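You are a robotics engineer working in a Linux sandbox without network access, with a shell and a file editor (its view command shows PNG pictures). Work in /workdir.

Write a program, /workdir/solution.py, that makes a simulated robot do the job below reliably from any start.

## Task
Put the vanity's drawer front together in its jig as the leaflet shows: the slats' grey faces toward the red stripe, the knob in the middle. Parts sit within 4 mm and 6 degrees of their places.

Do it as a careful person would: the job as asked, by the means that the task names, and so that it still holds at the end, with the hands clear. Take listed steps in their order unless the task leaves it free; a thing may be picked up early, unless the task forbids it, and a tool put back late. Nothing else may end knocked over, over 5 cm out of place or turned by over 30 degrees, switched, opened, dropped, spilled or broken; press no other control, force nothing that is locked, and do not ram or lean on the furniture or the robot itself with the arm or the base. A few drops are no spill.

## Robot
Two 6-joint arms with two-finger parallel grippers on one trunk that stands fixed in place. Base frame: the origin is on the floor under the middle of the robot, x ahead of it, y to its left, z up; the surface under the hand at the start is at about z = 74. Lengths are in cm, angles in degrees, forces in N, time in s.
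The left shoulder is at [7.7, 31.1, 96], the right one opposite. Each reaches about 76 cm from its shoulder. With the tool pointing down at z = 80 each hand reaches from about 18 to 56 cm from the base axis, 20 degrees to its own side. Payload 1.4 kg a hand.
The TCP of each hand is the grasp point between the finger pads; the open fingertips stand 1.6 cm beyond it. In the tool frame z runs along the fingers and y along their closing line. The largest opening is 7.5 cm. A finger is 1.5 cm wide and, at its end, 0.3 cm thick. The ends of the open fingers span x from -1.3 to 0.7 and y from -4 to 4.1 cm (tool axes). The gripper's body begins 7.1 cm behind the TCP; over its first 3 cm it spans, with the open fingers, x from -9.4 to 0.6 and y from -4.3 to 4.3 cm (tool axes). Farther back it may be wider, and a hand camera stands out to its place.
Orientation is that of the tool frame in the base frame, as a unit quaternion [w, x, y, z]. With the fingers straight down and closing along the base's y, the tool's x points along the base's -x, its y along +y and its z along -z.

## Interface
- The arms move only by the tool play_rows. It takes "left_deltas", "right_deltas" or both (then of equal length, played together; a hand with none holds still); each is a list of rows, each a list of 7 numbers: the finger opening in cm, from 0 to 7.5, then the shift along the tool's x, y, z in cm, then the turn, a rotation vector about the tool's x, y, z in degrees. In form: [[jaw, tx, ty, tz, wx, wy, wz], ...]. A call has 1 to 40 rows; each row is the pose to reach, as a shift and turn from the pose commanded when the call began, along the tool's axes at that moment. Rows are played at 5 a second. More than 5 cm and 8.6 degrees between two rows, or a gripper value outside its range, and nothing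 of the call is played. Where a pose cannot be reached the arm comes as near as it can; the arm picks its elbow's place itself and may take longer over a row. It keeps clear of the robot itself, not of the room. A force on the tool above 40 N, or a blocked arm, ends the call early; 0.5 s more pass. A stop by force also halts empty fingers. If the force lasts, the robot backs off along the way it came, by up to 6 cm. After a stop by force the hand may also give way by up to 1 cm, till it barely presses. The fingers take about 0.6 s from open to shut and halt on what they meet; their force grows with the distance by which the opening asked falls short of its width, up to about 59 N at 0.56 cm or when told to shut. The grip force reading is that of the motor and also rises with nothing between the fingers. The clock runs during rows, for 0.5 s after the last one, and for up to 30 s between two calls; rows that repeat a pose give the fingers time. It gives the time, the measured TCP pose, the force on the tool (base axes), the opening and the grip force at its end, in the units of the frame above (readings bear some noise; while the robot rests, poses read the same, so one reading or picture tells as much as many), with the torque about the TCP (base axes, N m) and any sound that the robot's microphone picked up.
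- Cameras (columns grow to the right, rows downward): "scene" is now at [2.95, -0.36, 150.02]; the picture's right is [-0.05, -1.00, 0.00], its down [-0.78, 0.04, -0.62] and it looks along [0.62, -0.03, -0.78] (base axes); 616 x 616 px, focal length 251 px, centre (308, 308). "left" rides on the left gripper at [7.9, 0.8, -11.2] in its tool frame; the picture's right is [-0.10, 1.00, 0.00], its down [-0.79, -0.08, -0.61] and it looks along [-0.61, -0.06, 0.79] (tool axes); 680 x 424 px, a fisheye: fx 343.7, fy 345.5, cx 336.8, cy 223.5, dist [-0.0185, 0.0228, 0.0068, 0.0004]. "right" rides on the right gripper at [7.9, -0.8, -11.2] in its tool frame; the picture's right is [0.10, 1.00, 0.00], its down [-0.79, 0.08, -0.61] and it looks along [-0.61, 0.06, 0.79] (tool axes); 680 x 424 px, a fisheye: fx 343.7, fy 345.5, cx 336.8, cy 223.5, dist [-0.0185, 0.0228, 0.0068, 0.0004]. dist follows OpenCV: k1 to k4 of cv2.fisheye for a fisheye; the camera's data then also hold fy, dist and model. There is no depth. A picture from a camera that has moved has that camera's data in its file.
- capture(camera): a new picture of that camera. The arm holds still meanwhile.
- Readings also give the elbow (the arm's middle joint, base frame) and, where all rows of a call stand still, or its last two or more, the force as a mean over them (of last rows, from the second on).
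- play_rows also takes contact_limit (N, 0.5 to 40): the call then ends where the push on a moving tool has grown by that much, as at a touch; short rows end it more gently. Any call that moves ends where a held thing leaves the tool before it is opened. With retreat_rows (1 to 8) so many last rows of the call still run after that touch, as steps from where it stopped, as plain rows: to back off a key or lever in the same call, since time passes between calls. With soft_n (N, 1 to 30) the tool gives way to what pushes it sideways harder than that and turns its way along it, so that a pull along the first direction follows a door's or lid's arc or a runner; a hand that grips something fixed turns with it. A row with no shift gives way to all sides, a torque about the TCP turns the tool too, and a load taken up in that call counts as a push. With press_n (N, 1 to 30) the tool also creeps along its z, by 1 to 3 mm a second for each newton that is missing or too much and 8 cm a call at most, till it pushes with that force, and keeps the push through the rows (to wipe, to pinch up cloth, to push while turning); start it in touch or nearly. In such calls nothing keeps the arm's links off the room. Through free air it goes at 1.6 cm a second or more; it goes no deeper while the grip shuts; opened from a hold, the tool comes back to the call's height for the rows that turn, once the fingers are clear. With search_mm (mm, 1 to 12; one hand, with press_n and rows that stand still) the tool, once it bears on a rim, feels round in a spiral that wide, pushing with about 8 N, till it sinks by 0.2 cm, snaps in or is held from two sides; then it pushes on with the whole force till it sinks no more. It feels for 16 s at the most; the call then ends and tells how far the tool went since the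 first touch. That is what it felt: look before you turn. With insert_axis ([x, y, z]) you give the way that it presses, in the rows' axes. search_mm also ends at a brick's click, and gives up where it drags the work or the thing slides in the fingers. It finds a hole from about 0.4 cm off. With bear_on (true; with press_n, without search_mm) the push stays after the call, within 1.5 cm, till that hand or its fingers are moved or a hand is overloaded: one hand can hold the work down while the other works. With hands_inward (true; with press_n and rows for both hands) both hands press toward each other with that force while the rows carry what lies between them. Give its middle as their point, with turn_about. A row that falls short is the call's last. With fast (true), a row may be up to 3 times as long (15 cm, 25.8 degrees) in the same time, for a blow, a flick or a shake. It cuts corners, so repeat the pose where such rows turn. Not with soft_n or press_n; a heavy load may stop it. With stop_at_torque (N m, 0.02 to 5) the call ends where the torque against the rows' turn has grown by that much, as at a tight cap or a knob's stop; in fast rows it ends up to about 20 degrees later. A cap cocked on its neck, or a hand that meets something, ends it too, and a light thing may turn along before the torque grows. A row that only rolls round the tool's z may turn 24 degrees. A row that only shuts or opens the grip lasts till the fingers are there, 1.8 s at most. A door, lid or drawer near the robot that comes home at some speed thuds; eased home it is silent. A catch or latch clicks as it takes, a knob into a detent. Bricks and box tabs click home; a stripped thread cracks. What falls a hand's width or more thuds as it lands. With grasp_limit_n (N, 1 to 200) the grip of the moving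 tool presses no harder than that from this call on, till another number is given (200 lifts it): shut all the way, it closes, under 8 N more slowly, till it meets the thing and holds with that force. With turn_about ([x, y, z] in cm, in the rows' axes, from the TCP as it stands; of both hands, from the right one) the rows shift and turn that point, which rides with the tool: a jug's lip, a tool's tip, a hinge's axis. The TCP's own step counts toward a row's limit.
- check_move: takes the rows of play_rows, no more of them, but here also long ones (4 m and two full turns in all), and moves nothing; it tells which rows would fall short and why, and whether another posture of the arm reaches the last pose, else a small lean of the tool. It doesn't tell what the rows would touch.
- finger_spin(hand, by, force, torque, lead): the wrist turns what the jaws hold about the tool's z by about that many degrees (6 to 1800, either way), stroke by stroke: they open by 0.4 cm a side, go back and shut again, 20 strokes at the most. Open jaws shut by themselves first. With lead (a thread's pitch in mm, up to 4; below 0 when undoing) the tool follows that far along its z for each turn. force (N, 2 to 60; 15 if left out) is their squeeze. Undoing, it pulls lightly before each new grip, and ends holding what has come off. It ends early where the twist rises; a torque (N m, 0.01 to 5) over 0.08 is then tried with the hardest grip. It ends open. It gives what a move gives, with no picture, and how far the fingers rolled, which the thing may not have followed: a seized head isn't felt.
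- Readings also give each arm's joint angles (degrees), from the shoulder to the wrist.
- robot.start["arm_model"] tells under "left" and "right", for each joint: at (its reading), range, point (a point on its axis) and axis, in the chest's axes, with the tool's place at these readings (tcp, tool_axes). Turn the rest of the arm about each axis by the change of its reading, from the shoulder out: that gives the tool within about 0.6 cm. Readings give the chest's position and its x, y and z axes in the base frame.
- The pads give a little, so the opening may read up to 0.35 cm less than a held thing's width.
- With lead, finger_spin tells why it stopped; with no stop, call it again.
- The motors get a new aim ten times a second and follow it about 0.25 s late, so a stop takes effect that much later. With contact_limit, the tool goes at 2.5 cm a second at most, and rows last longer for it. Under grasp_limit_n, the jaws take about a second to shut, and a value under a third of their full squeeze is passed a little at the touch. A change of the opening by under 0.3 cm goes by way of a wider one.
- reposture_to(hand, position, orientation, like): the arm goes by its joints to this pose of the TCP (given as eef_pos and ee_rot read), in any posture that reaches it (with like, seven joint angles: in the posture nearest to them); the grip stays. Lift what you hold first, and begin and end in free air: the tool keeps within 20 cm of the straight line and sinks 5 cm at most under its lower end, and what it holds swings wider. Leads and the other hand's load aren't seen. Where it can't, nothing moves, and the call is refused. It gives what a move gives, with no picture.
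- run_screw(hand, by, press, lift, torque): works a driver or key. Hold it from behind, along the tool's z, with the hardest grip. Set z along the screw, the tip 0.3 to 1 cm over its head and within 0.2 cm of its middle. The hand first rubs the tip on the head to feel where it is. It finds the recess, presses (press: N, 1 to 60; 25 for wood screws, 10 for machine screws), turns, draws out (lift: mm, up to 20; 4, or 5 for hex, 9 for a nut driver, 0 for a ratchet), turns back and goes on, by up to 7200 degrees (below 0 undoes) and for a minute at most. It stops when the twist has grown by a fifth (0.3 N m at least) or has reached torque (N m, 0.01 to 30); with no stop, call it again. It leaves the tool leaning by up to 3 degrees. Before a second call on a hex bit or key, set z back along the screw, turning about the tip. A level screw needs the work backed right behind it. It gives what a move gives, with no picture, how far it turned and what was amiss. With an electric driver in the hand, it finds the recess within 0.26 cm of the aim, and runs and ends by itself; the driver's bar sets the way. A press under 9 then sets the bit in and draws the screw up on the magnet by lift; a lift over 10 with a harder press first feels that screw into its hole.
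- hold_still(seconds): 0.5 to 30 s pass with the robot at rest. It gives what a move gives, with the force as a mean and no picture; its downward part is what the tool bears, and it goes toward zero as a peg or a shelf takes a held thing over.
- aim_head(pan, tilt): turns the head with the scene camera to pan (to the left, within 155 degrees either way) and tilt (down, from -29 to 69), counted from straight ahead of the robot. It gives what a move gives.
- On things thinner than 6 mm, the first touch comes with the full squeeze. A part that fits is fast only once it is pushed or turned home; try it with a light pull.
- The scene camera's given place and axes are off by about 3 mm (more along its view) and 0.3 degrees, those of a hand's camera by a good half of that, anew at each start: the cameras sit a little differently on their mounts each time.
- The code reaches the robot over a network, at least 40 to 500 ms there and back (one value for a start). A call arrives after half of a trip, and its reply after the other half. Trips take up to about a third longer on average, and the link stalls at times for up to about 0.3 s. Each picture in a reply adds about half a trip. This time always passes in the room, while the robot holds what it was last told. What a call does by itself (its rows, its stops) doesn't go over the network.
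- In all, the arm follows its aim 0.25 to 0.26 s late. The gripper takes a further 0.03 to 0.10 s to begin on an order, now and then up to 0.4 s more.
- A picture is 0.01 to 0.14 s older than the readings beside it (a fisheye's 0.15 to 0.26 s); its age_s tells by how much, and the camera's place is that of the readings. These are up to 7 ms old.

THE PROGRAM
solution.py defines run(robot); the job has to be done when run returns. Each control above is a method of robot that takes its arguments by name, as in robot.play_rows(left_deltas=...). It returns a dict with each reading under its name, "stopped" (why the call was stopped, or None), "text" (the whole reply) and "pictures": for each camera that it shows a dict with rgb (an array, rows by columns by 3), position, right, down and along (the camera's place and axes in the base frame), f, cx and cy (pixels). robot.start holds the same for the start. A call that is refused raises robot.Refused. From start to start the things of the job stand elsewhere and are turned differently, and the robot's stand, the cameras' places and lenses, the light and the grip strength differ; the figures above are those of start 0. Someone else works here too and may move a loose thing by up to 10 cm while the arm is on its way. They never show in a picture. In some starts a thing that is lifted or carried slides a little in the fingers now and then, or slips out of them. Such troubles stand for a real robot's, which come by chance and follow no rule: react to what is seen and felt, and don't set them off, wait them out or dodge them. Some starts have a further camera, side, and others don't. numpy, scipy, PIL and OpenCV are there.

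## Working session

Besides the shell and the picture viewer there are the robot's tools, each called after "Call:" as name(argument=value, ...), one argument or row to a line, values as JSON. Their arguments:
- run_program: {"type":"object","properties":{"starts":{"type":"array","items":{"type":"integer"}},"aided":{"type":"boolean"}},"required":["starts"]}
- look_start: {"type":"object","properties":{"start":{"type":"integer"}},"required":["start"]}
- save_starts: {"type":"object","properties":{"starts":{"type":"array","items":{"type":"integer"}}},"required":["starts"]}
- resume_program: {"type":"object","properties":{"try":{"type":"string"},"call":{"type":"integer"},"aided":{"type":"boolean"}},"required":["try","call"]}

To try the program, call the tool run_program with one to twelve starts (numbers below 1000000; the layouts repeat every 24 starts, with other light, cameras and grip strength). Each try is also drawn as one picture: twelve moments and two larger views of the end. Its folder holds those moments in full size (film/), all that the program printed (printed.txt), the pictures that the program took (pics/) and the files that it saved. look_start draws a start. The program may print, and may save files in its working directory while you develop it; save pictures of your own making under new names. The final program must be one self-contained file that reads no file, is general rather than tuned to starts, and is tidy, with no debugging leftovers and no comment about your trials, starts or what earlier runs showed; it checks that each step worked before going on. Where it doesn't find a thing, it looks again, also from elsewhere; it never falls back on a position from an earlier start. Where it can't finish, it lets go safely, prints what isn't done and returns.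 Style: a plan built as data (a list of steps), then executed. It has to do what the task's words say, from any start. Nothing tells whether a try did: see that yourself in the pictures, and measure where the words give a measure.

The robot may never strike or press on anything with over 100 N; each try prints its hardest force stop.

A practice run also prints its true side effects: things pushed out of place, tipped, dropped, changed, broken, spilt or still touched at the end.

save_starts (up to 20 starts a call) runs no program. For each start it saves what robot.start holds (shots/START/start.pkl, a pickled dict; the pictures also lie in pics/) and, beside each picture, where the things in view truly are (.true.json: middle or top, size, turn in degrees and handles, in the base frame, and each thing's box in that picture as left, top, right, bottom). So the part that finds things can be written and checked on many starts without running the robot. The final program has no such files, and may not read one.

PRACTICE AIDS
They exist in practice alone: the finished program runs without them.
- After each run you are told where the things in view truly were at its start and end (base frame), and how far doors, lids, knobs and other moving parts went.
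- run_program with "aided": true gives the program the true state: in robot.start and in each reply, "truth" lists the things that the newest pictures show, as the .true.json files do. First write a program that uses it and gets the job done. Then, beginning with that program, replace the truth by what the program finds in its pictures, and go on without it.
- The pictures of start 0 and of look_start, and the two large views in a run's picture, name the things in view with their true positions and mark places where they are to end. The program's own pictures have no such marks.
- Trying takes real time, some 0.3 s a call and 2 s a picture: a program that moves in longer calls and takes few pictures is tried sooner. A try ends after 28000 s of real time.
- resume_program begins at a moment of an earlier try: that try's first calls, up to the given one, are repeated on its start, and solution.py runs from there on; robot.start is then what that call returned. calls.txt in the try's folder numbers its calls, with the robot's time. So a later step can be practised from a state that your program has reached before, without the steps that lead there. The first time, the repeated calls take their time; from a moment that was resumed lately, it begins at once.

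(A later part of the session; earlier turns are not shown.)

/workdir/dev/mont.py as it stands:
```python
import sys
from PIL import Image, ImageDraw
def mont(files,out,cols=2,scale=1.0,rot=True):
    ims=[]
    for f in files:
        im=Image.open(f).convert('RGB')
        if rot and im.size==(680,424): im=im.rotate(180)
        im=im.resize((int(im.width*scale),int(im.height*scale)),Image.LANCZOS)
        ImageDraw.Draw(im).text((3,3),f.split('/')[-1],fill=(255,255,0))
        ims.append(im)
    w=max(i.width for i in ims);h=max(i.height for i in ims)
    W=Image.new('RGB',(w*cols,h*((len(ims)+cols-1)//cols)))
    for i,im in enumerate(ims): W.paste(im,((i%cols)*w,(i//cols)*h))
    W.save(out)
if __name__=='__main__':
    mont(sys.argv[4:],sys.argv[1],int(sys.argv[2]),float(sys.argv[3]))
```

```bash
cd /workdir; cut -c1-170 runs/005_start0/printed.txt | head -64; P=runs/005_start0/pics; F=($(ls $P/*left.png)); python3 dev/mont.py v/a.png 3 0.9 ${F[@]:1:12};  python3 dev/mont.py v/b.png 3 0.9 ${F[@]:13:12}
```

```text
left go [34. 20. 96.] err [-0.23  0.05 -0.04] [-0.11  0.   -0.23] dq [ 0.01 -0.52  0.75 -0.26 -0.11 -0.22] F [-0.8, 1.3, 0.5] w 7.5 None t 3.0 2.3
left go [36.  4. 92.] err [-0.12 -0.04  0.1 ] [-0.57 -0.11 -0.23] dq [ 0.01 -0.64  0.79 -0.58 -0.39 -0.22] F [-1.8, 0.6, 0.0] w 7.5 None t 5.1 1.7
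unreachable [48.  7. 86.] [26.36 73.13 15.92 88.   89.99 26.38]
left go [52.  7. 85.] err [ 0.1  -0.25  0.18] [-0.36 -0.29  0.07] dq [ 0.14  0.09 -0.54  0.06 -0.13  0.24] F [5.3, -3.3, 0.2] w 7.5 None t 7.3 1.7
left go [53.  7. 85.] err [-0.11  0.1  -0.38] [0.04 0.56 0.25] dq [-0.1   0.39  0.01  0.18 -0.12  0.27] F [1.5, -1.3, 0.2] w 7.5 None t 9.0 1.3
left go [52. -0. 86.] err [-0.04  0.03  0.09] [-0.29 -0.17 -0.21] dq [-0.06 -0.51  0.81 -0.65 -0.25 -0.18] F [-1.5, 0.9, -1.1] w 7.5 None t 10.6 1.2
left go [50.  0. 90.] err [-0.02 -0.06  0.08] [-0.29 -0.91  0.21] dq [ 0.17 -1.78  3.31 -2.43  0.39  0.26] F [-1.7, 0.2, -0.8] w 7.5 None t 12.7 1.8
left go [46.  0. 90.] err [ 0.04  0.25 -0.39] [0.46 0.48 0.33] dq [-0.23  0.51 -0.1   0.24  0.12  0.08] F [1.2, 0.7, -0.2] w 7.5 None t 14.7 1.6
left go [45. -0. 84.] err [0.29 0.02 0.21] [-0.19 -0.54  0.23] dq [-0.16 -0.13 -0.21 -0.22  0.18  0.04] F [-0.3, 0.6, -0.1] w 7.5 None t 16.8 1.6
left go [46.  4. 84.] err [ 0.13 -0.21  0.15] [-0.57 -0.24  0.16] dq [-0.01  0.03 -0.49 -0.08 -0.3   0.16] F [-1.3, 2.2, -0.3] w 7.5 None t 18.4 1.2
unreachable [46.  6. 90.] [ 38.    73.46   7.9   88.    97.94 -51.8 ]
left go [44. 10. 90.] err [-0.   -0.06 -0.37] [0.31 0.36 0.05] dq [ 0.09  0.7  -0.3   0.06  0.06  0.14] F [0.5, -0.9, -0.2] w 7.5 None t 20.1 1.3
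left go [40.  6. 90.] err [ 0.03  0.08 -0.01] [ 0.07 -0.15 -0.13] dq [-0.04 -0.16  0.3  -0.21  0.14 -0.17] F [-1.2, -0.4, -0.3] w 7.5 None t 23.5 2.6
left go [40. 15. 94.] err [-0.   -0.23 -0.28] [ 0.23  0.23 -0.46] dq [ 0.39  0.58 -0.23 -0.06  0.13 -0.06] F [1.9, -0.9, 0.5] w 7.5 None t 25.9 1.8
left go [44. 22. 90.] err [-0.11 -0.01  0.09] [ 0.34 -0.05  0.09] dq [ 0.17 -0.26  0.23  0.06  0.34  0.26] F [-1.4, 0.4, 1.0] w 7.5 None t 27.2 1.2
left go [44.  17.  86.5] err [-0.18  0.14  0.01] [ 0.26  0.19 -0.25] dq [-0.   -0.25  0.45  0.06  0.19 -0.25] F [-1.8, 0.6, -1.3] w 7.5 None t 28.8 1.2
left go [44.  17.  86.5] err [-0.1  -0.01 -0.27] [-0.02  0.36 -0.05] dq [-0.    0.31  0.15 -0.13 -0.15  0.02] F [1.7, -0.1, -0.8] w 7.5 None t 30.7 1.5
left go [42. 20. 86.] err [-0.11 -0.04 -0.17] [0.09 0.51 0.29] dq [ 0.24  0.16 -0.11  0.46  0.41  0.35] F [0.3, -0.1, 0.0] w 7.5 None t 32.6 1.8
left go [46. 30. 87.] err [-0.1  -0.12  0.14] [-0.05 -0.37  0.08] dq [ 0.17 -0.59  0.56 -0.38  0.07  0.25] F [-1.3, -0.8, -0.8] w 7.5 None t 34.6 1.6
left go [46. 30. 88.] err [-0.04  0.02  0.09] [-0.08 -0.57 -0.25] dq [-0.03 -0.75  0.96 -0.77 -0.07 -0.27] F [-1.4, 0.5, -0.1] w 7.5 None t 36.5 1.6
left go [46. 28. 89.] err [-0.19 -0.05 -0.2 ] [0.19 0.62 0.03] dq [0.16 0.25 0.05 0.27 0.21 0.16] F [2.9, 0.3, 0.2] w 7.5 None t 39.1 2.1
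left go [49. 30. 89.] err [0.05 0.03 0.15] [-0.07 -0.47  0.39] dq [-0.06 -0.41  0.33 -0.44 -0.07  0.33] F [-1.4, 0.1, -0.9] w 7.5 None t 41.7 2.0
left go [50. 20. 89.] err [0.2  0.02 0.24] [-0.18 -0.57 -0.01] dq [-0.1  -0.22 -0.17 -0.19 -0.03 -0.11] F [-0.7, 0.2, 0.3] w 7.5 None t 43.4 1.4
left go [53. 20. 89.] err [ 0.09 -0.24  0.2 ] [-0.27 -0.24  0.18] dq [ 0.18  0.07 -0.6   0.16 -0.23  0.35] F [-1.8, -0.2, -0.9] w 7.5 None t 45.1 1.3
left go [48. 22. 92.] err [ 0.01 -0.14 -0.32] [-0.03  0.25 -0.5 ] dq [ 0.17  0.36  0.12 -0.24 -0.09 -0.32] F [1.2, -0.3, 0.5] w 7.5 None t 49.4 3.1
left go [46. 24. 89.] err [-0.1  -0.13 -0.18] [ 0.12  0.8  -0.25] dq [ 0.23  0.69 -0.65  0.76  0.08 -0.02] F [2.2, -0.9, -0.2] w 7.5 None t 54.1 3.6
left go [52. 28. 89.] err [-0.03 -0.15  0.17] [ 0.16 -0.49 -0.65] dq [ 0.24 -0.58  0.6  -0.51  0.14 -0.41] F [-1.8, -0.1, -0.9] w 7.5 None t 55.7 1.5
left go [44. 10. 94.] err [-0.14  0.06 -0.45] [0.2  0.6  0.36] dq [-0.04  0.27  0.59 -0.21 -0.04  0.34] F [1.5, -0.4, -1.0] w 7.5 None t 59.9 3.2
left go [44.  4. 88.] err [-0.06 -0.1   0.25] [-0.05 -0.04 -0.36] dq [ 0.13 -0.18 -0.28  0.35 -0.09 -0.22] F [-0.7, 0.2, -0.2] w 7.5 None t 61.3 1.3
left go [44.2  4.  88. ] err [-0.14 -0.08  0.09] [ 0.04  0.08 -0.23] dq [ 0.18 -0.13 -0.01  0.21 -0.03 -0.05] F [-0.5, 0.7, -0.9] w 7.5 None t 62.4 1.0
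left go [44.4  4.  88. ] err [-0.11 -0.14  0.17] [-0.09 -0.04 -0.13] dq [ 0.2  -0.18 -0.09  0.2  -0.03  0.08] F [-1.6, -0.4, -0.8] w 7.5 None t 63.5 0.8
left go [44.6  4.  88. ] err [-0.09 -0.12  0.11] [-0.09 -0.15 -0.13] dq [ 0.19 -0.23  0.15 -0.08  0.03  0.05] F [-1.6, -0.2, -0.4] w 7.5 None t 64.7 1.0
left go [44.8  4.  88. ] err [-0.1  -0.21  0.11] [-0.23 -0.15 -0.04] dq [ 0.25 -0.19  0.09 -0.1  -0.03  0.23] F [-0.7, 0.8, -0.5] w 7.5 None t 65.8 1.0
left go [44.6  4.  88. ] err [ 0.04 -0.21  0.07] [-0.09 -0.04 -0.13] dq [ 0.16  0.25 -0.57  0.24 -0.04  0.04] F [0.7, -0.1, 0.1] w 7.5 None t 66.9 0.8
left go [44.4  4.  88. ] err [-0.1  -0.05 -0.28] [ 0.27  0.55 -0.19] dq [ 0.08  0.58 -0.39  0.39 -0.12 -0.07] F [1.0, -0.5, 0.0] w 7.5 None t 68.1 1.4
left go [44.2  4.  88. ] err [-0.08  0.   -0.39] [ 0.51  0.66 -0.26] dq [ 0.07  0.82 -0.56  0.53 -0.02 -0.2 ] F [1.0, -1.3, 0.6] w 7.5 None t 69.2 1.0
left go [44.  4. 88.] err [-0.08  0.09 -0.43] [ 0.53  0.77 -0.37] dq [-0.05  0.8  -0.44  0.49 -0.13 -0.41] F [1.6, -0.1, 0.6] w 7.5 None t 70.4 1.0
left go [43.8  4.  88. ] err [-0.1   0.09 -0.36] [ 0.51  0.66 -0.26] dq [-0.01  0.64 -0.32  0.45 -0.04 -0.28] F [1.4, -0.5, 0.5] w 7.5 None t 71.5 1.0
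left go [43.6  4.  88. ] err [-0.09  0.1  -0.34] [ 0.51  0.66 -0.26] dq [-0.03  0.64 -0.35  0.49 -0.05 -0.29] F [1.2, -0.1, 0.1] w 7.5 None t 72.6 1.0
left go [43.6  4.2 88. ] err [-0.15  0.03 -0.34] [ 0.51  0.77 -0.26] dq [ 0.06  0.71 -0.48  0.66 -0.09 -0.18] F [1.9, -0.9, 0.3] w 7.5 None t 73.8 0.8
left go [43.6  4.4 88. ] err [-0.14 -0.05 -0.4 ] [ 0.49  0.66 -0.15] dq [ 0.16  0.78 -0.45  0.49  0.02  0.01] F [1.3, -1.1, 0.1] w 7.5 None t 74.9 1.0
left go [43.6  4.6 88. ] err [-0.22 -0.1  -0.29] [ 0.38  0.66 -0.17] dq [ 0.24  0.58 -0.37  0.56 -0.05  0.09] F [1.8, -0.4, 0.9] w 7.5 None t 76.0 1.2
left go [43.6  4.8 88. ] err [-0.28 -0.03 -0.33] [ 0.49  0.66 -0.15] dq [ 0.25  0.46 -0.08  0.46  0.05  0.09] F [-0.3, -1.5, 0.6] w 7.5 None t 77.2 0.9
left go [43.6  4.6 88. ] err [-0.34 -0.05 -0.23] [ 0.4   0.55 -0.28] dq [0.31 0.18 0.16 0.34 0.01 0.02] F [-0.9, -0.2, -0.9] w 7.5 None t 78.3 1.1
left go [43.6  4.4 88. ] err [-0.12  0.04 -0.06] [ 0.04  0.19 -0.23] dq [ 0.01 -0.1   0.27 -0.03 -0.13 -0.19] F [-0.6, 1.1, 0.1] w 7.5 None t 79.5 1.2
left go [43.6  4.2 88. ] err [-0.04 -0.03  0.12] [-0.07 -0.04 -0.25] dq [ 0.04 -0.18  0.03  0.05 -0.1  -0.19] F [-0.8, 0.5, 1.0] w 7.5 None t 80.6 1.1
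left go [43.6  4.  88. ] err [-0.01  0.    0.1 ] [-0.05 -0.04 -0.36] dq [-0.01 -0.16  0.04 -0.01 -0.13 -0.35] F [-0.2, 0.4, -0.2] w 7.5 None t 81.7 1.0
left go [43.6  3.8 88. ] err [-0.02  0.03  0.05] [-0.17 -0.04 -0.38] dq [-0.07 -0.26  0.32 -0.27 -0.24 -0.4 ] F [-1.7, 1.2, -0.4] w 7.5 None t 82.9 0.8
left go [43.6  3.6 88. ] err [ 0.   -0.02  0.08] [-0.17 -0.04 -0.38] dq [-0.03 -0.16  0.1  -0.14 -0.22 -0.37] F [-1.2, 1.9, 0.3] w 7.5 None t 84.0 1.1
left go [43.6  3.6 88.2] err [ 0.05 -0.03  0.07] [-0.28 -0.15 -0.4 ] dq [-0.07 -0.2   0.21 -0.37 -0.27 -0.42] F [-0.1, 0.6, 0.0] w 7.5 None t 85.1 1.1
left go [43.6  3.6 88.4] err [-0.02 -0.03  0.  ] [-0.05  0.08 -0.36] dq [ 0.    0.   -0.01 -0.03 -0.18 -0.32] F [-1.3, 0.7, -0.3] w 7.5 None t 86.1 1.0
left go [43.6  3.6 88.6] err [-0.01 -0.04 -0.01] [-0.05  0.19 -0.36] dq [-0.02  0.13 -0.2   0.13 -0.25 -0.33] F [-2.3, 2.4, -1.1] w 7.5 None t 87.1 1.0
left go [43.6  3.6 88.8] err [ 0.01 -0.05 -0.09] [-0.05  0.08 -0.36] dq [ 0.    0.13 -0.   -0.16 -0.18 -0.32] F [-0.9, 1.6, -1.2] w 7.5 None t 88.1 1.0
left go [43.6  3.6 88.6] err [-0.   -0.06  0.09] [-0.05  0.19 -0.36] dq [-0.01  0.13 -0.44  0.36 -0.25 -0.31] F [-2.1, 1.4, -0.2] w 7.5 None t 89.1 1.0
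left go [43.6  3.6 88.4] err [ 0.04 -0.07  0.29] [-0.17  0.08 -0.38] dq [-0.04 -0.02 -0.63  0.54 -0.29 -0.35] F [0.2, 1.0, 0.0] w 7.5 None t 90.1 1.6
left go [43.6  3.6 88.2] err [ 0.05 -0.09  0.36] [-0.17  0.08 -0.38] dq [-0.02 -0.01 -0.81  0.71 -0.29 -0.34] F [-0.5, -0.1, -0.3] w 7.5 None t 91.1 1.1
left go [43.6  3.6 88. ] err [-0.07  0.02  0.24] [-0.03  0.3  -0.47] dq [-0.06 -0.1  -0.42  0.65 -0.34 -0.46] F [-0.1, -0.3, -0.6] w 7.5 None t 92.1 1.1
left go [43.6  3.6 87.8] err [ 0.02 -0.01  0.35] [-0.17  0.08 -0.38] dq [-0.08 -0.18 -0.5   0.57 -0.3  -0.4 ] F [-0.8, 0.0, 0.9] w 7.5 None t 93.1 1.1
left go [43.6  3.6 87.6] err [ 0.03 -0.05  0.4 ] [-0.17 -0.04 -0.38] dq [-0.02 -0.22 -0.54  0.56 -0.22 -0.36] F [0.5, -0.6, 1.3] w 7.5 None t 94.1 1.1
left go [30. 35. 98.] err [-0.13  0.03 -0.41] [0.34 0.34 0.34] dq [ 0.07  0.03  0.96 -0.7   0.39  0.42] F [-0.3, -1.5, -0.2] w 7.5 None t 97.4 2.6
right go [ 30. -25.  96.] err [-0.17 -0.07 -0.03] [0.   0.23 0.11] dq [-0.08 -0.17  0.29  0.11 -0.04 -0.2 ] F [0.0, 0.5, -0.1] w 7.5 None t 99.8 2.2
right go [36. -6. 92.] err [0.   0.17 0.01] [ 0.57 -0.23  0.11] dq [ 0.07 -0.28  0.39 -0.62 -0.34 -0.05] F [-0.4, -0.8, -0.1] w 7.5 None t 102.0 1.6
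right go [ 48. -12.  89.] err [-0.02  0.31  0.1 ] [ 0.34 -0.46  0.  ] dq [ 0.29 -0.67  0.98 -0.86 -0.15  0.29] F [-0.4, 0.1, -0.7] w 7.5 None t 104.0 2.0
right go [ 50. -10.  88.] err [-0.05 -0.07 -0.36] [-0.11  0.45 -0.03] dq [-0.09  0.42  0.02  0.01 -0.12  0.01] F [1.0, 0.1, -0.2] w 7.5 None t 106.1 2.2
```

View /workdir/v/a.png

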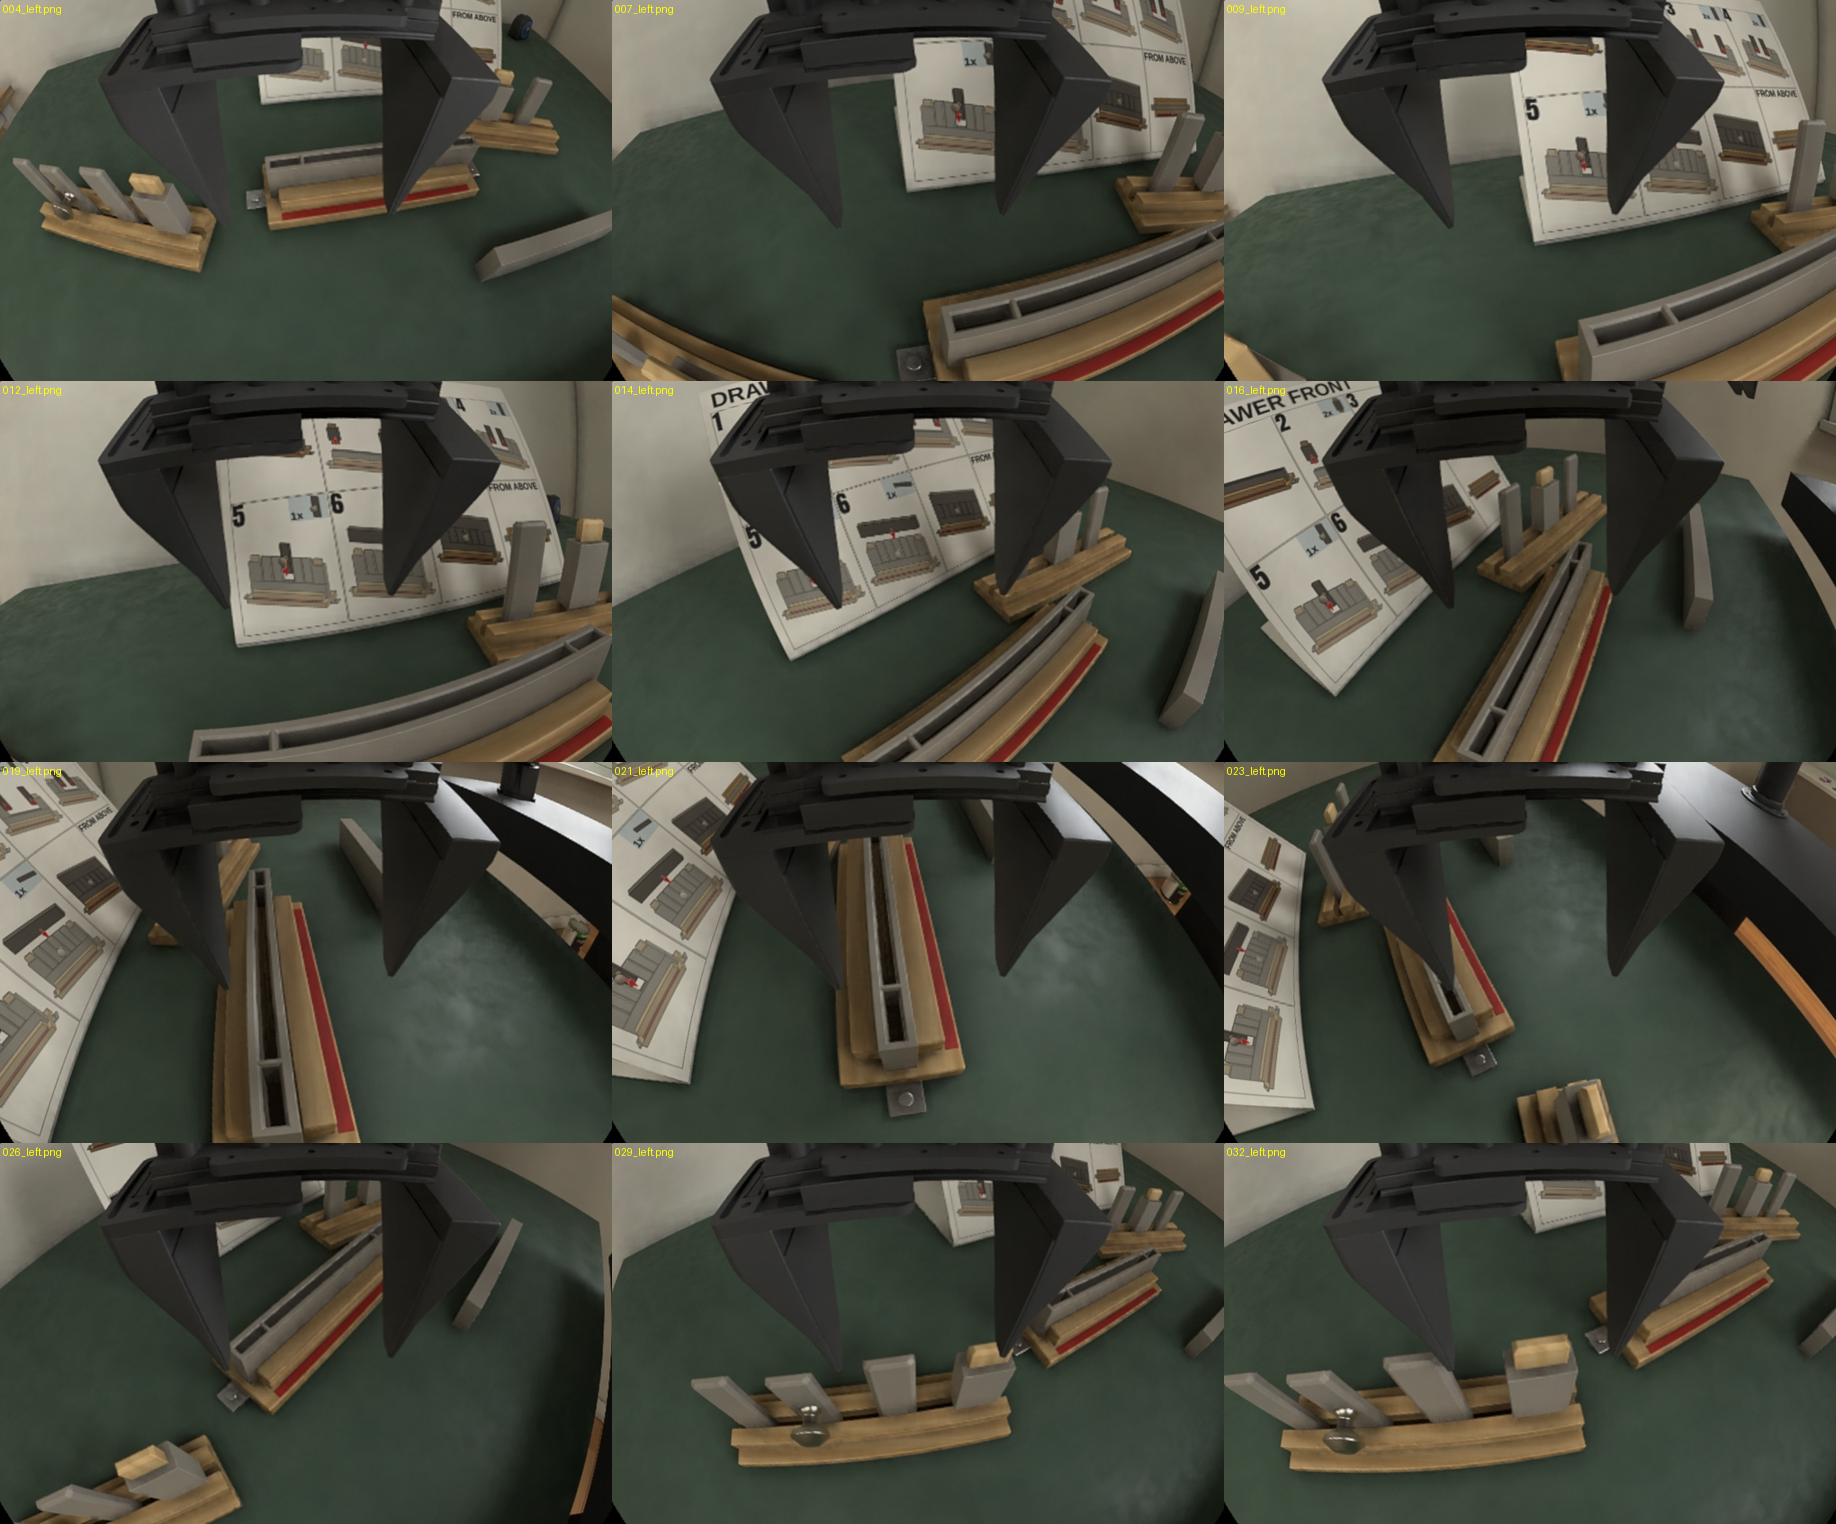

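View /workdir/v/b.png

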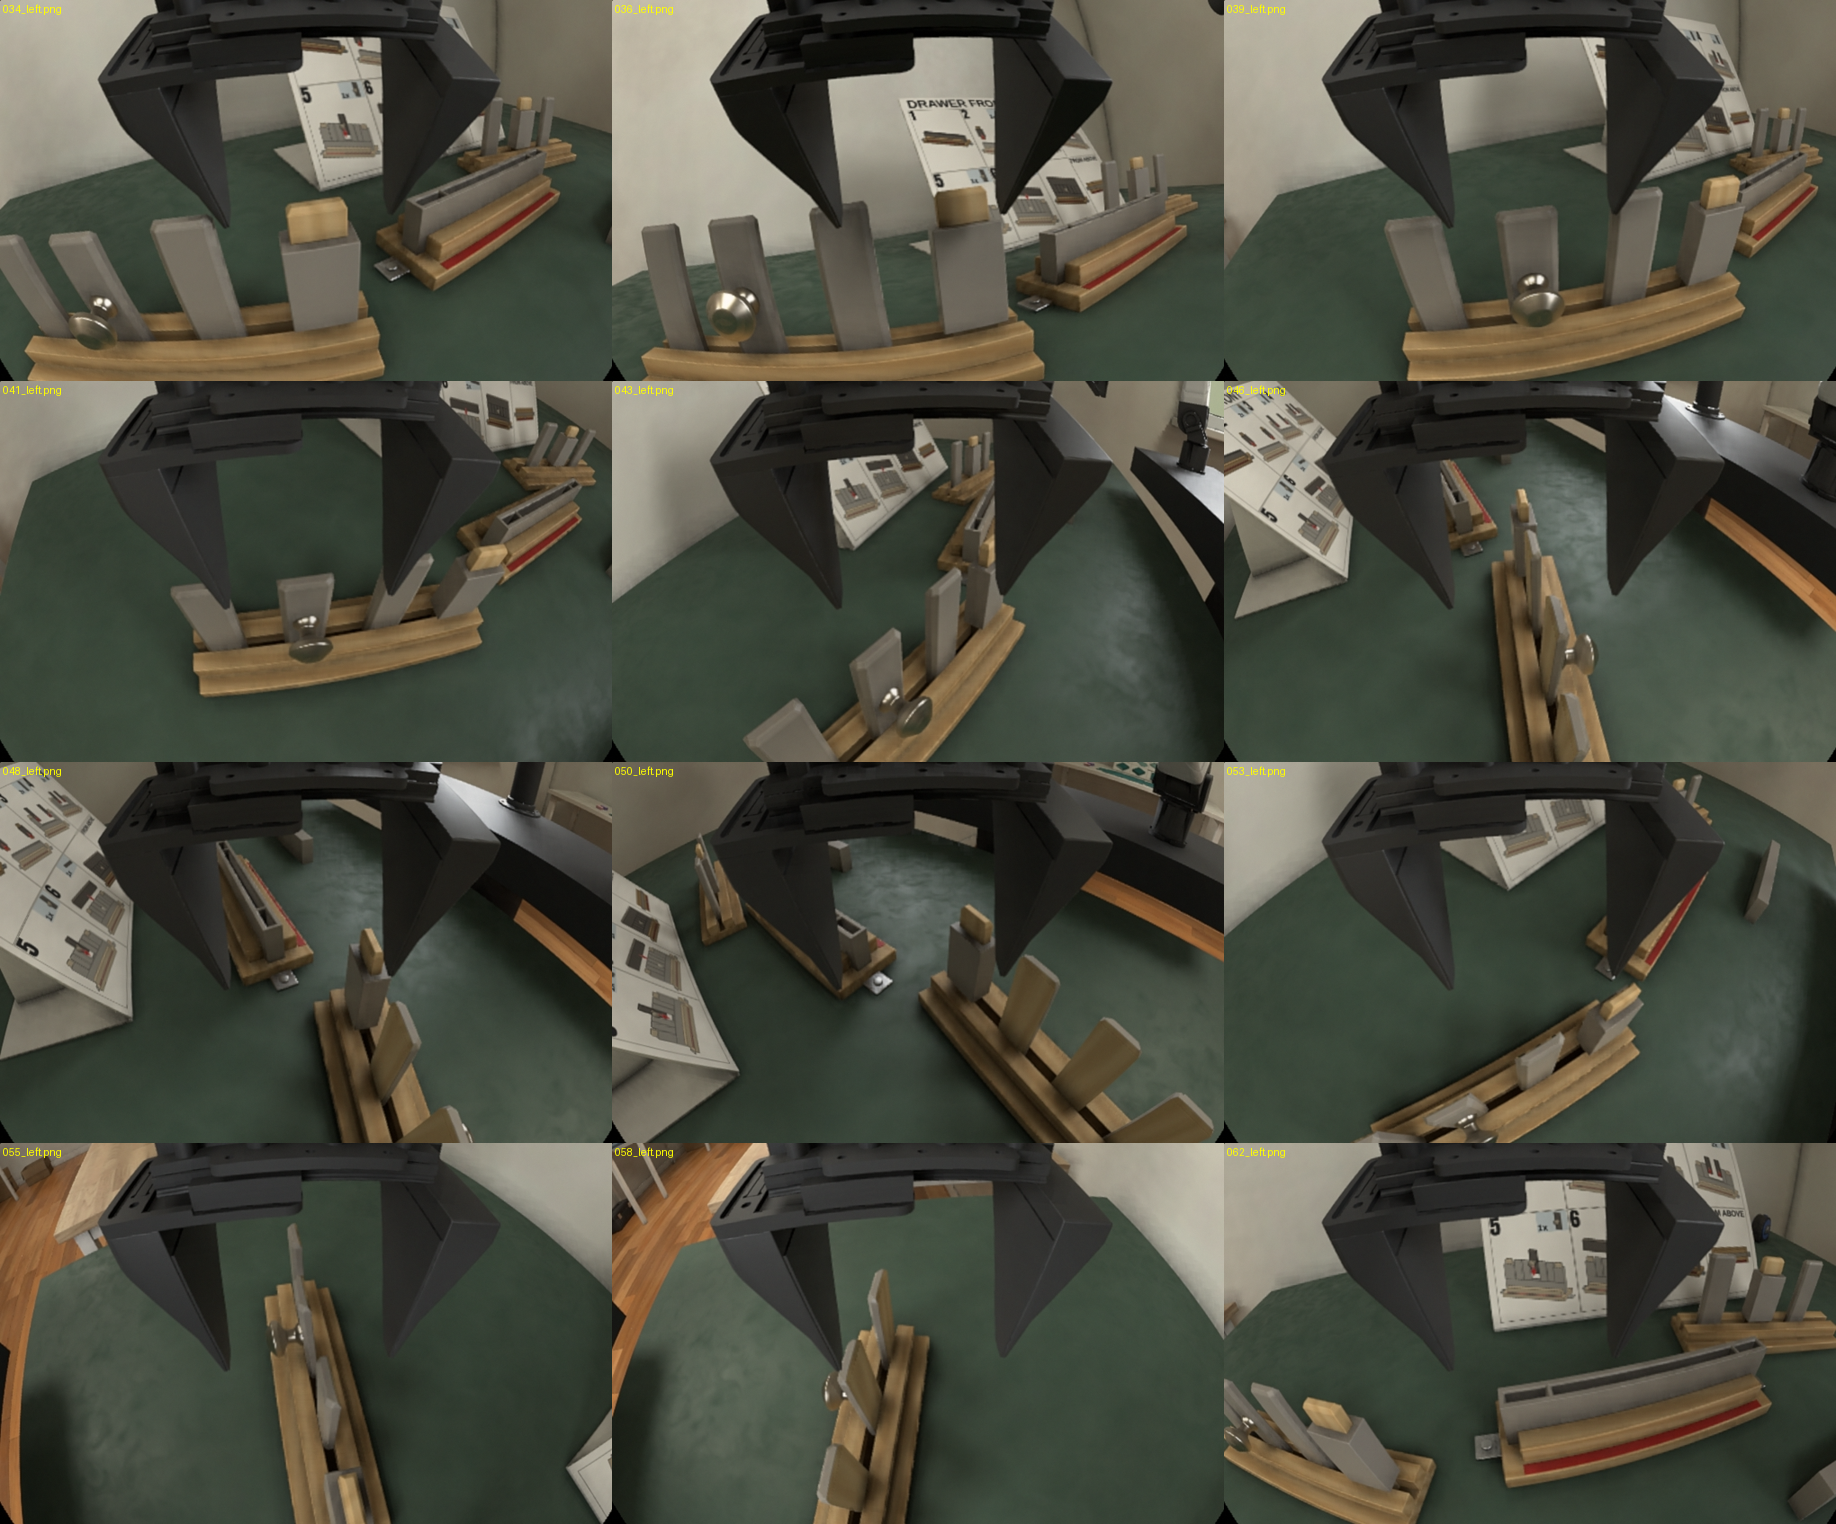

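```bash
cd /workdir; cat > dev/p1_geom.py <<'EOF'
import itertools

import cv2
import numpy as np
from scipy.spatial import ConvexHull
from scipy.spatial.transform import Rotation

# ---------------------------------------------------------------- poses
# A pose is a 4 x 4 matrix. Lengths are in cm and angles in degrees. A twist is
# a shift and a rotation vector, both along the axes of the pose that it moves.


def rot(vector):
    return cv2.Rodrigues(np.radians(np.asarray(vector, float)))[0]


def rotvec(matrix):
    return Rotation.from_matrix(matrix[:3, :3]).as_rotvec(degrees=True)


def pose(shift=(0, 0, 0), turn=(0, 0, 0)):
    out = np.eye(4)
    out[:3, :3], out[:3, 3] = rot(turn), shift
    return out


def inv(a):
    out = np.eye(4)
    out[:3, :3], out[:3, 3] = a[:3, :3].T, -a[:3, :3].T @ a[:3, 3]
    return out


def twist(a):
    return np.r_[a[:3, 3], rotvec(a)]


def apply(a, points):
    return np.asarray(points, float) @ a[:3, :3].T + a[:3, 3]


def unit(v):
    return v / np.maximum(np.linalg.norm(v, axis=-1, keepdims=True), 1e-9)


def heading_of(a):
    return np.degrees(np.arctan2(a[1, 0], a[0, 0]))


def tool_pose(point, heading=0.0, pitch=0.0):
    """Fingers down, the camera facing along heading, then leant forward by pitch."""
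    return pose(point, (0, 0, heading)) @ pose(turn=(0, 180 - pitch, 0))


# ---------------------------------------------------------------- shapes
# Every thing has x across it (its front is at -x), y along it and z up.

TABLE, WOOD, RED, GREY, DARK, METAL, HAND = range(7)


class Shape:
    """Convex pieces, with their edges cut into short segments."""

    def __init__(self, pieces, step=1.3):
        self.corners = [np.asarray(points, float) for points, _ in pieces]
        planes, paints, ends, normals, self.first = [], [], [], [], []
        for points, (_, paint) in zip(self.corners, pieces):
            hull = ConvexHull(points).equations
            faces = hull[np.unique(hull.round(5) + 0.0, axis=0, return_index=True)[1]]
            self.first.append(len(planes))
            planes += list(faces)
            paints += [paint(face[:3]) if callable(paint) else paint for face in faces]
            on_face = np.abs(points @ faces[:, :3].T + faces[:, 3]) < 1e-4
            for i, j in itertools.combinations(range(len(points)), 2):
                shared = np.flatnonzero(on_face[i] & on_face[j])
                length = np.linalg.norm(points[i] - points[j])
                if len(shared) == 2 and length > 0.38 and paints[-1] < METAL:
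                    cuts = np.linspace(points[i], points[j], max(1, round(length / step)) + 1)
                    ends += list(zip(cuts[:-1], cuts[1:]))
                    normals += [faces[shared, :3]] * (len(cuts) - 1)
        self.planes, self.paints = np.array(planes), np.array(paints)
        self.ends, self.normals = np.reshape(ends, (-1, 2, 3)), np.reshape(normals, (-1, 2, 3))
        self.points = np.vstack(self.corners)
        self.low, self.high = self.points.min(0), self.points.max(0)

    def cast(self, origin, rays):
        """How far each ray runs before it meets the shape, and the face that it meets."""
        reach, face = np.full(len(rays), np.inf), np.zeros(len(rays), int)
        with np.errstate(divide="ignore", invalid="ignore"):
            slabs = (np.array([self.low, self.high])[:, None] - origin) / rays
            near = np.flatnonzero(slabs.min(0).max(1) <= slabs.max(0).min(1))
            slope = rays[near] @ self.planes[:, :3].T
            run = -(self.planes[:, :3] @ origin + self.planes[:, 3]) / slope
        entering, leaving = np.where(slope < 0, run, -np.inf), np.where(slope >= 0, run, np.inf)
        for a, b in zip(self.first, self.first[1:] + [len(self.planes)]):
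            enter = entering[:, a:b].max(1)
            hit = (enter < leaving[:, a:b].min(1)) & (enter > 0) & (enter < reach[near])
            reach[near[hit]] = enter[hit]
            face[near[hit]] = a + entering[hit, a:b].argmax(1)
        return reach, face


def box(xs, ys, zs):
    return np.array(list(itertools.product(xs, ys, zs)), float)


def bevelled(thickness, width, height, bevel):
    half = np.array([thickness, width, height]) / 2
    return np.vstack([box(*[(-h, h) for h in half - bevel * (1 - axis)]) for axis in np.eye(3)])
EOF
cat > dev/shapes_par.py <<'EOF'
G=dict(bx=3.5,bx2=3.5,by=12.5,bz=1.2,cx0=1.05,cx1=2.6,cy=11.2,cz=2.6,sx0=2.7,sx1=3.4,sy=11.2,rz=5.7,gw=.45,lead=.12,leadz=.15,gy=8.2,my0=8.6,my1=11.4,
 sbz=1.2,sx_0=.45,sx_1=2.1,ssy=12.5,bev=.2,tw=2.6,tt=.8,tbev=.2,body=3.0,sw=3.2,st=.8,stw=3.8,stt=2.0,rt=1.0)
def make(G):
    g=type('g',(),G)
    P=[(box((-g.bx,g.bx2),(-g.by,g.by),(0,g.bz)),WOOD),(box((-g.sx1,-g.sx0),(-g.sy,g.sy),(g.bz,g.bz+.02)),RED)]
    for s in(-1,1):
        P.append((box((s*g.cx0,s*g.cx1),(-g.cy,g.cy),(g.bz,g.cz)),WOOD))
        P.append(([(s*x,y,z) for y in(-11.9,11.9) for x,z in((g.gw,g.bz),(g.rt,g.bz),(g.rt,g.rz),(g.gw+g.lead,g.rz),(g.gw,g.rz-g.leadz))],(lambda s:lambda n:DARK if n[0]*s<-.99 else GREY)(s)))
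        P.append((box((-g.gw-g.lead,g.gw+g.lead),(s*g.my1,s*11.9),(g.bz,g.rz)),(lambda s:lambda n:DARK if n[1]*s<-.99 else GREY)(s)))
        P.append((box((-g.gw-g.lead,g.gw+g.lead),(s*g.gy,s*g.my0),(g.bz,g.rz)),lambda n:GREY if n[2]>.5 else DARK))
        P.append((box((-1.2,1.2),(s*12.5,s*15),(0,.3)),METAL))
    P.append((box((-g.gw,g.gw),(-g.my1,g.my1),(g.bz,g.rz-1.9)),DARK))
    S={'jig':Shape(P)}
    S['strip']=Shape([(box((-3.5,3.5),(-12.5,12.5),(0,g.sbz)),WOOD)]+[(box((s*g.sx_0,s*g.sx_1),(-g.ssy,g.ssy),(g.sbz,2.6)),WOOD) for s in(-1,1)])
    slat=(bevelled(g.st,g.sw,9.8,g.bev),lambda n:WOOD if n[0]>.9 else GREY)
    S['slat']=Shape([slat])
    S['knob']=Shape([slat,(box((-3.2,-.4),(-1.3,1.3),(-1.3,1.3)),METAL)])
    S['stile']=Shape([(box((-g.stt/2,g.stt/2),(-g.stw/2,g.stw/2),(-g.body,g.body)),GREY),(bevelled(g.tt,g.tw,9.8,g.tbev),WOOD)])
    S['rail']=Shape([(box((-1,1),(-11.9,11.9),(-2.25,2.25)),GREY)])
    return S
EOF
cat > /tmp/col.py <<'EOF'
import numpy as np,cv2,pickle,json
import matplotlib; matplotlib.use('Agg')
import matplotlib.pyplot as plt
fig,ax=plt.subplots(4,6,figsize=(20,13))
for i in range(24):
    d=pickle.load(open(f'shots/{i}/start.pkl','rb'))
    cam=['scene','left','right'][i%3]
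    im=d['pictures'][cam]['rgb']
    im=im[200:420,150:480] if cam=='scene' else im[:300]
    im=cv2.GaussianBlur(im.astype(np.float32),(0,0),.8).reshape(-1,3)[::3]
    l=np.log(im+4)
    a=ax.flat[i];a.scatter(l[:,0]-l[:,1],l[:,2]-l[:,1],c=np.clip(im/200,0,1),s=2);a.set_xlim(-.7,1.3);a.set_ylim(-.9,.4);a.set_title(f'{i} {cam}');a.grid()
plt.tight_layout();plt.savefig('v/a.png',dpi=85)
EOF
python3 /tmp/col.py
```

```text
Traceback (most recent call last):
  File "/tmp/col.py", line 2, in <module>
    import matplotlib; matplotlib.use('Agg')
    ^^^^^^^^^^^^^^^^^
ModuleNotFoundError: No module named 'matplotlib'
```

```bash
cd /workdir; cat > /tmp/col.py <<'EOF'
import numpy as np,cv2,pickle,json
W=np.full((4*300,6*300,3),255,np.uint8)
for i in range(24):
    d=pickle.load(open(f'shots/{i}/start.pkl','rb'))
    cam=['scene','left','right'][i%3]
    im=d['pictures'][cam]['rgb']
    im=im[200:420,150:480] if cam=='scene' else im[:300]
    im=cv2.GaussianBlur(im.astype(np.float32),(0,0),.8).reshape(-1,3)
    l=np.log(im+4)
    A=np.full((300,300,3),255,np.uint8)
    f=lambda a,b:(np.clip(((a+.7)*150),0,299).astype(int),np.clip(((.6-b)*150),0,299).astype(int))
    x,y=f(l[:,0]-l[:,1],l[:,2]-l[:,1])
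    for g in (-.5,0,.5,1):
        xx,yy=f(np.array(g),np.array(-g));A[:,xx]=(200,200,255);A[yy]=(200,200,255)
    A[y,x]=np.clip(im*1.2,0,230)
    cv2.putText(A,f'{i} {cam}',(5,15),0,.5,(0,0,0))
    W[i//6*300:i//6*300+300,i%6*300:i%6*300+300]=A
cv2.imwrite('v/a.png',W[...,::-1])
EOF
python3 /tmp/col.py
```

```text
(no output)
```

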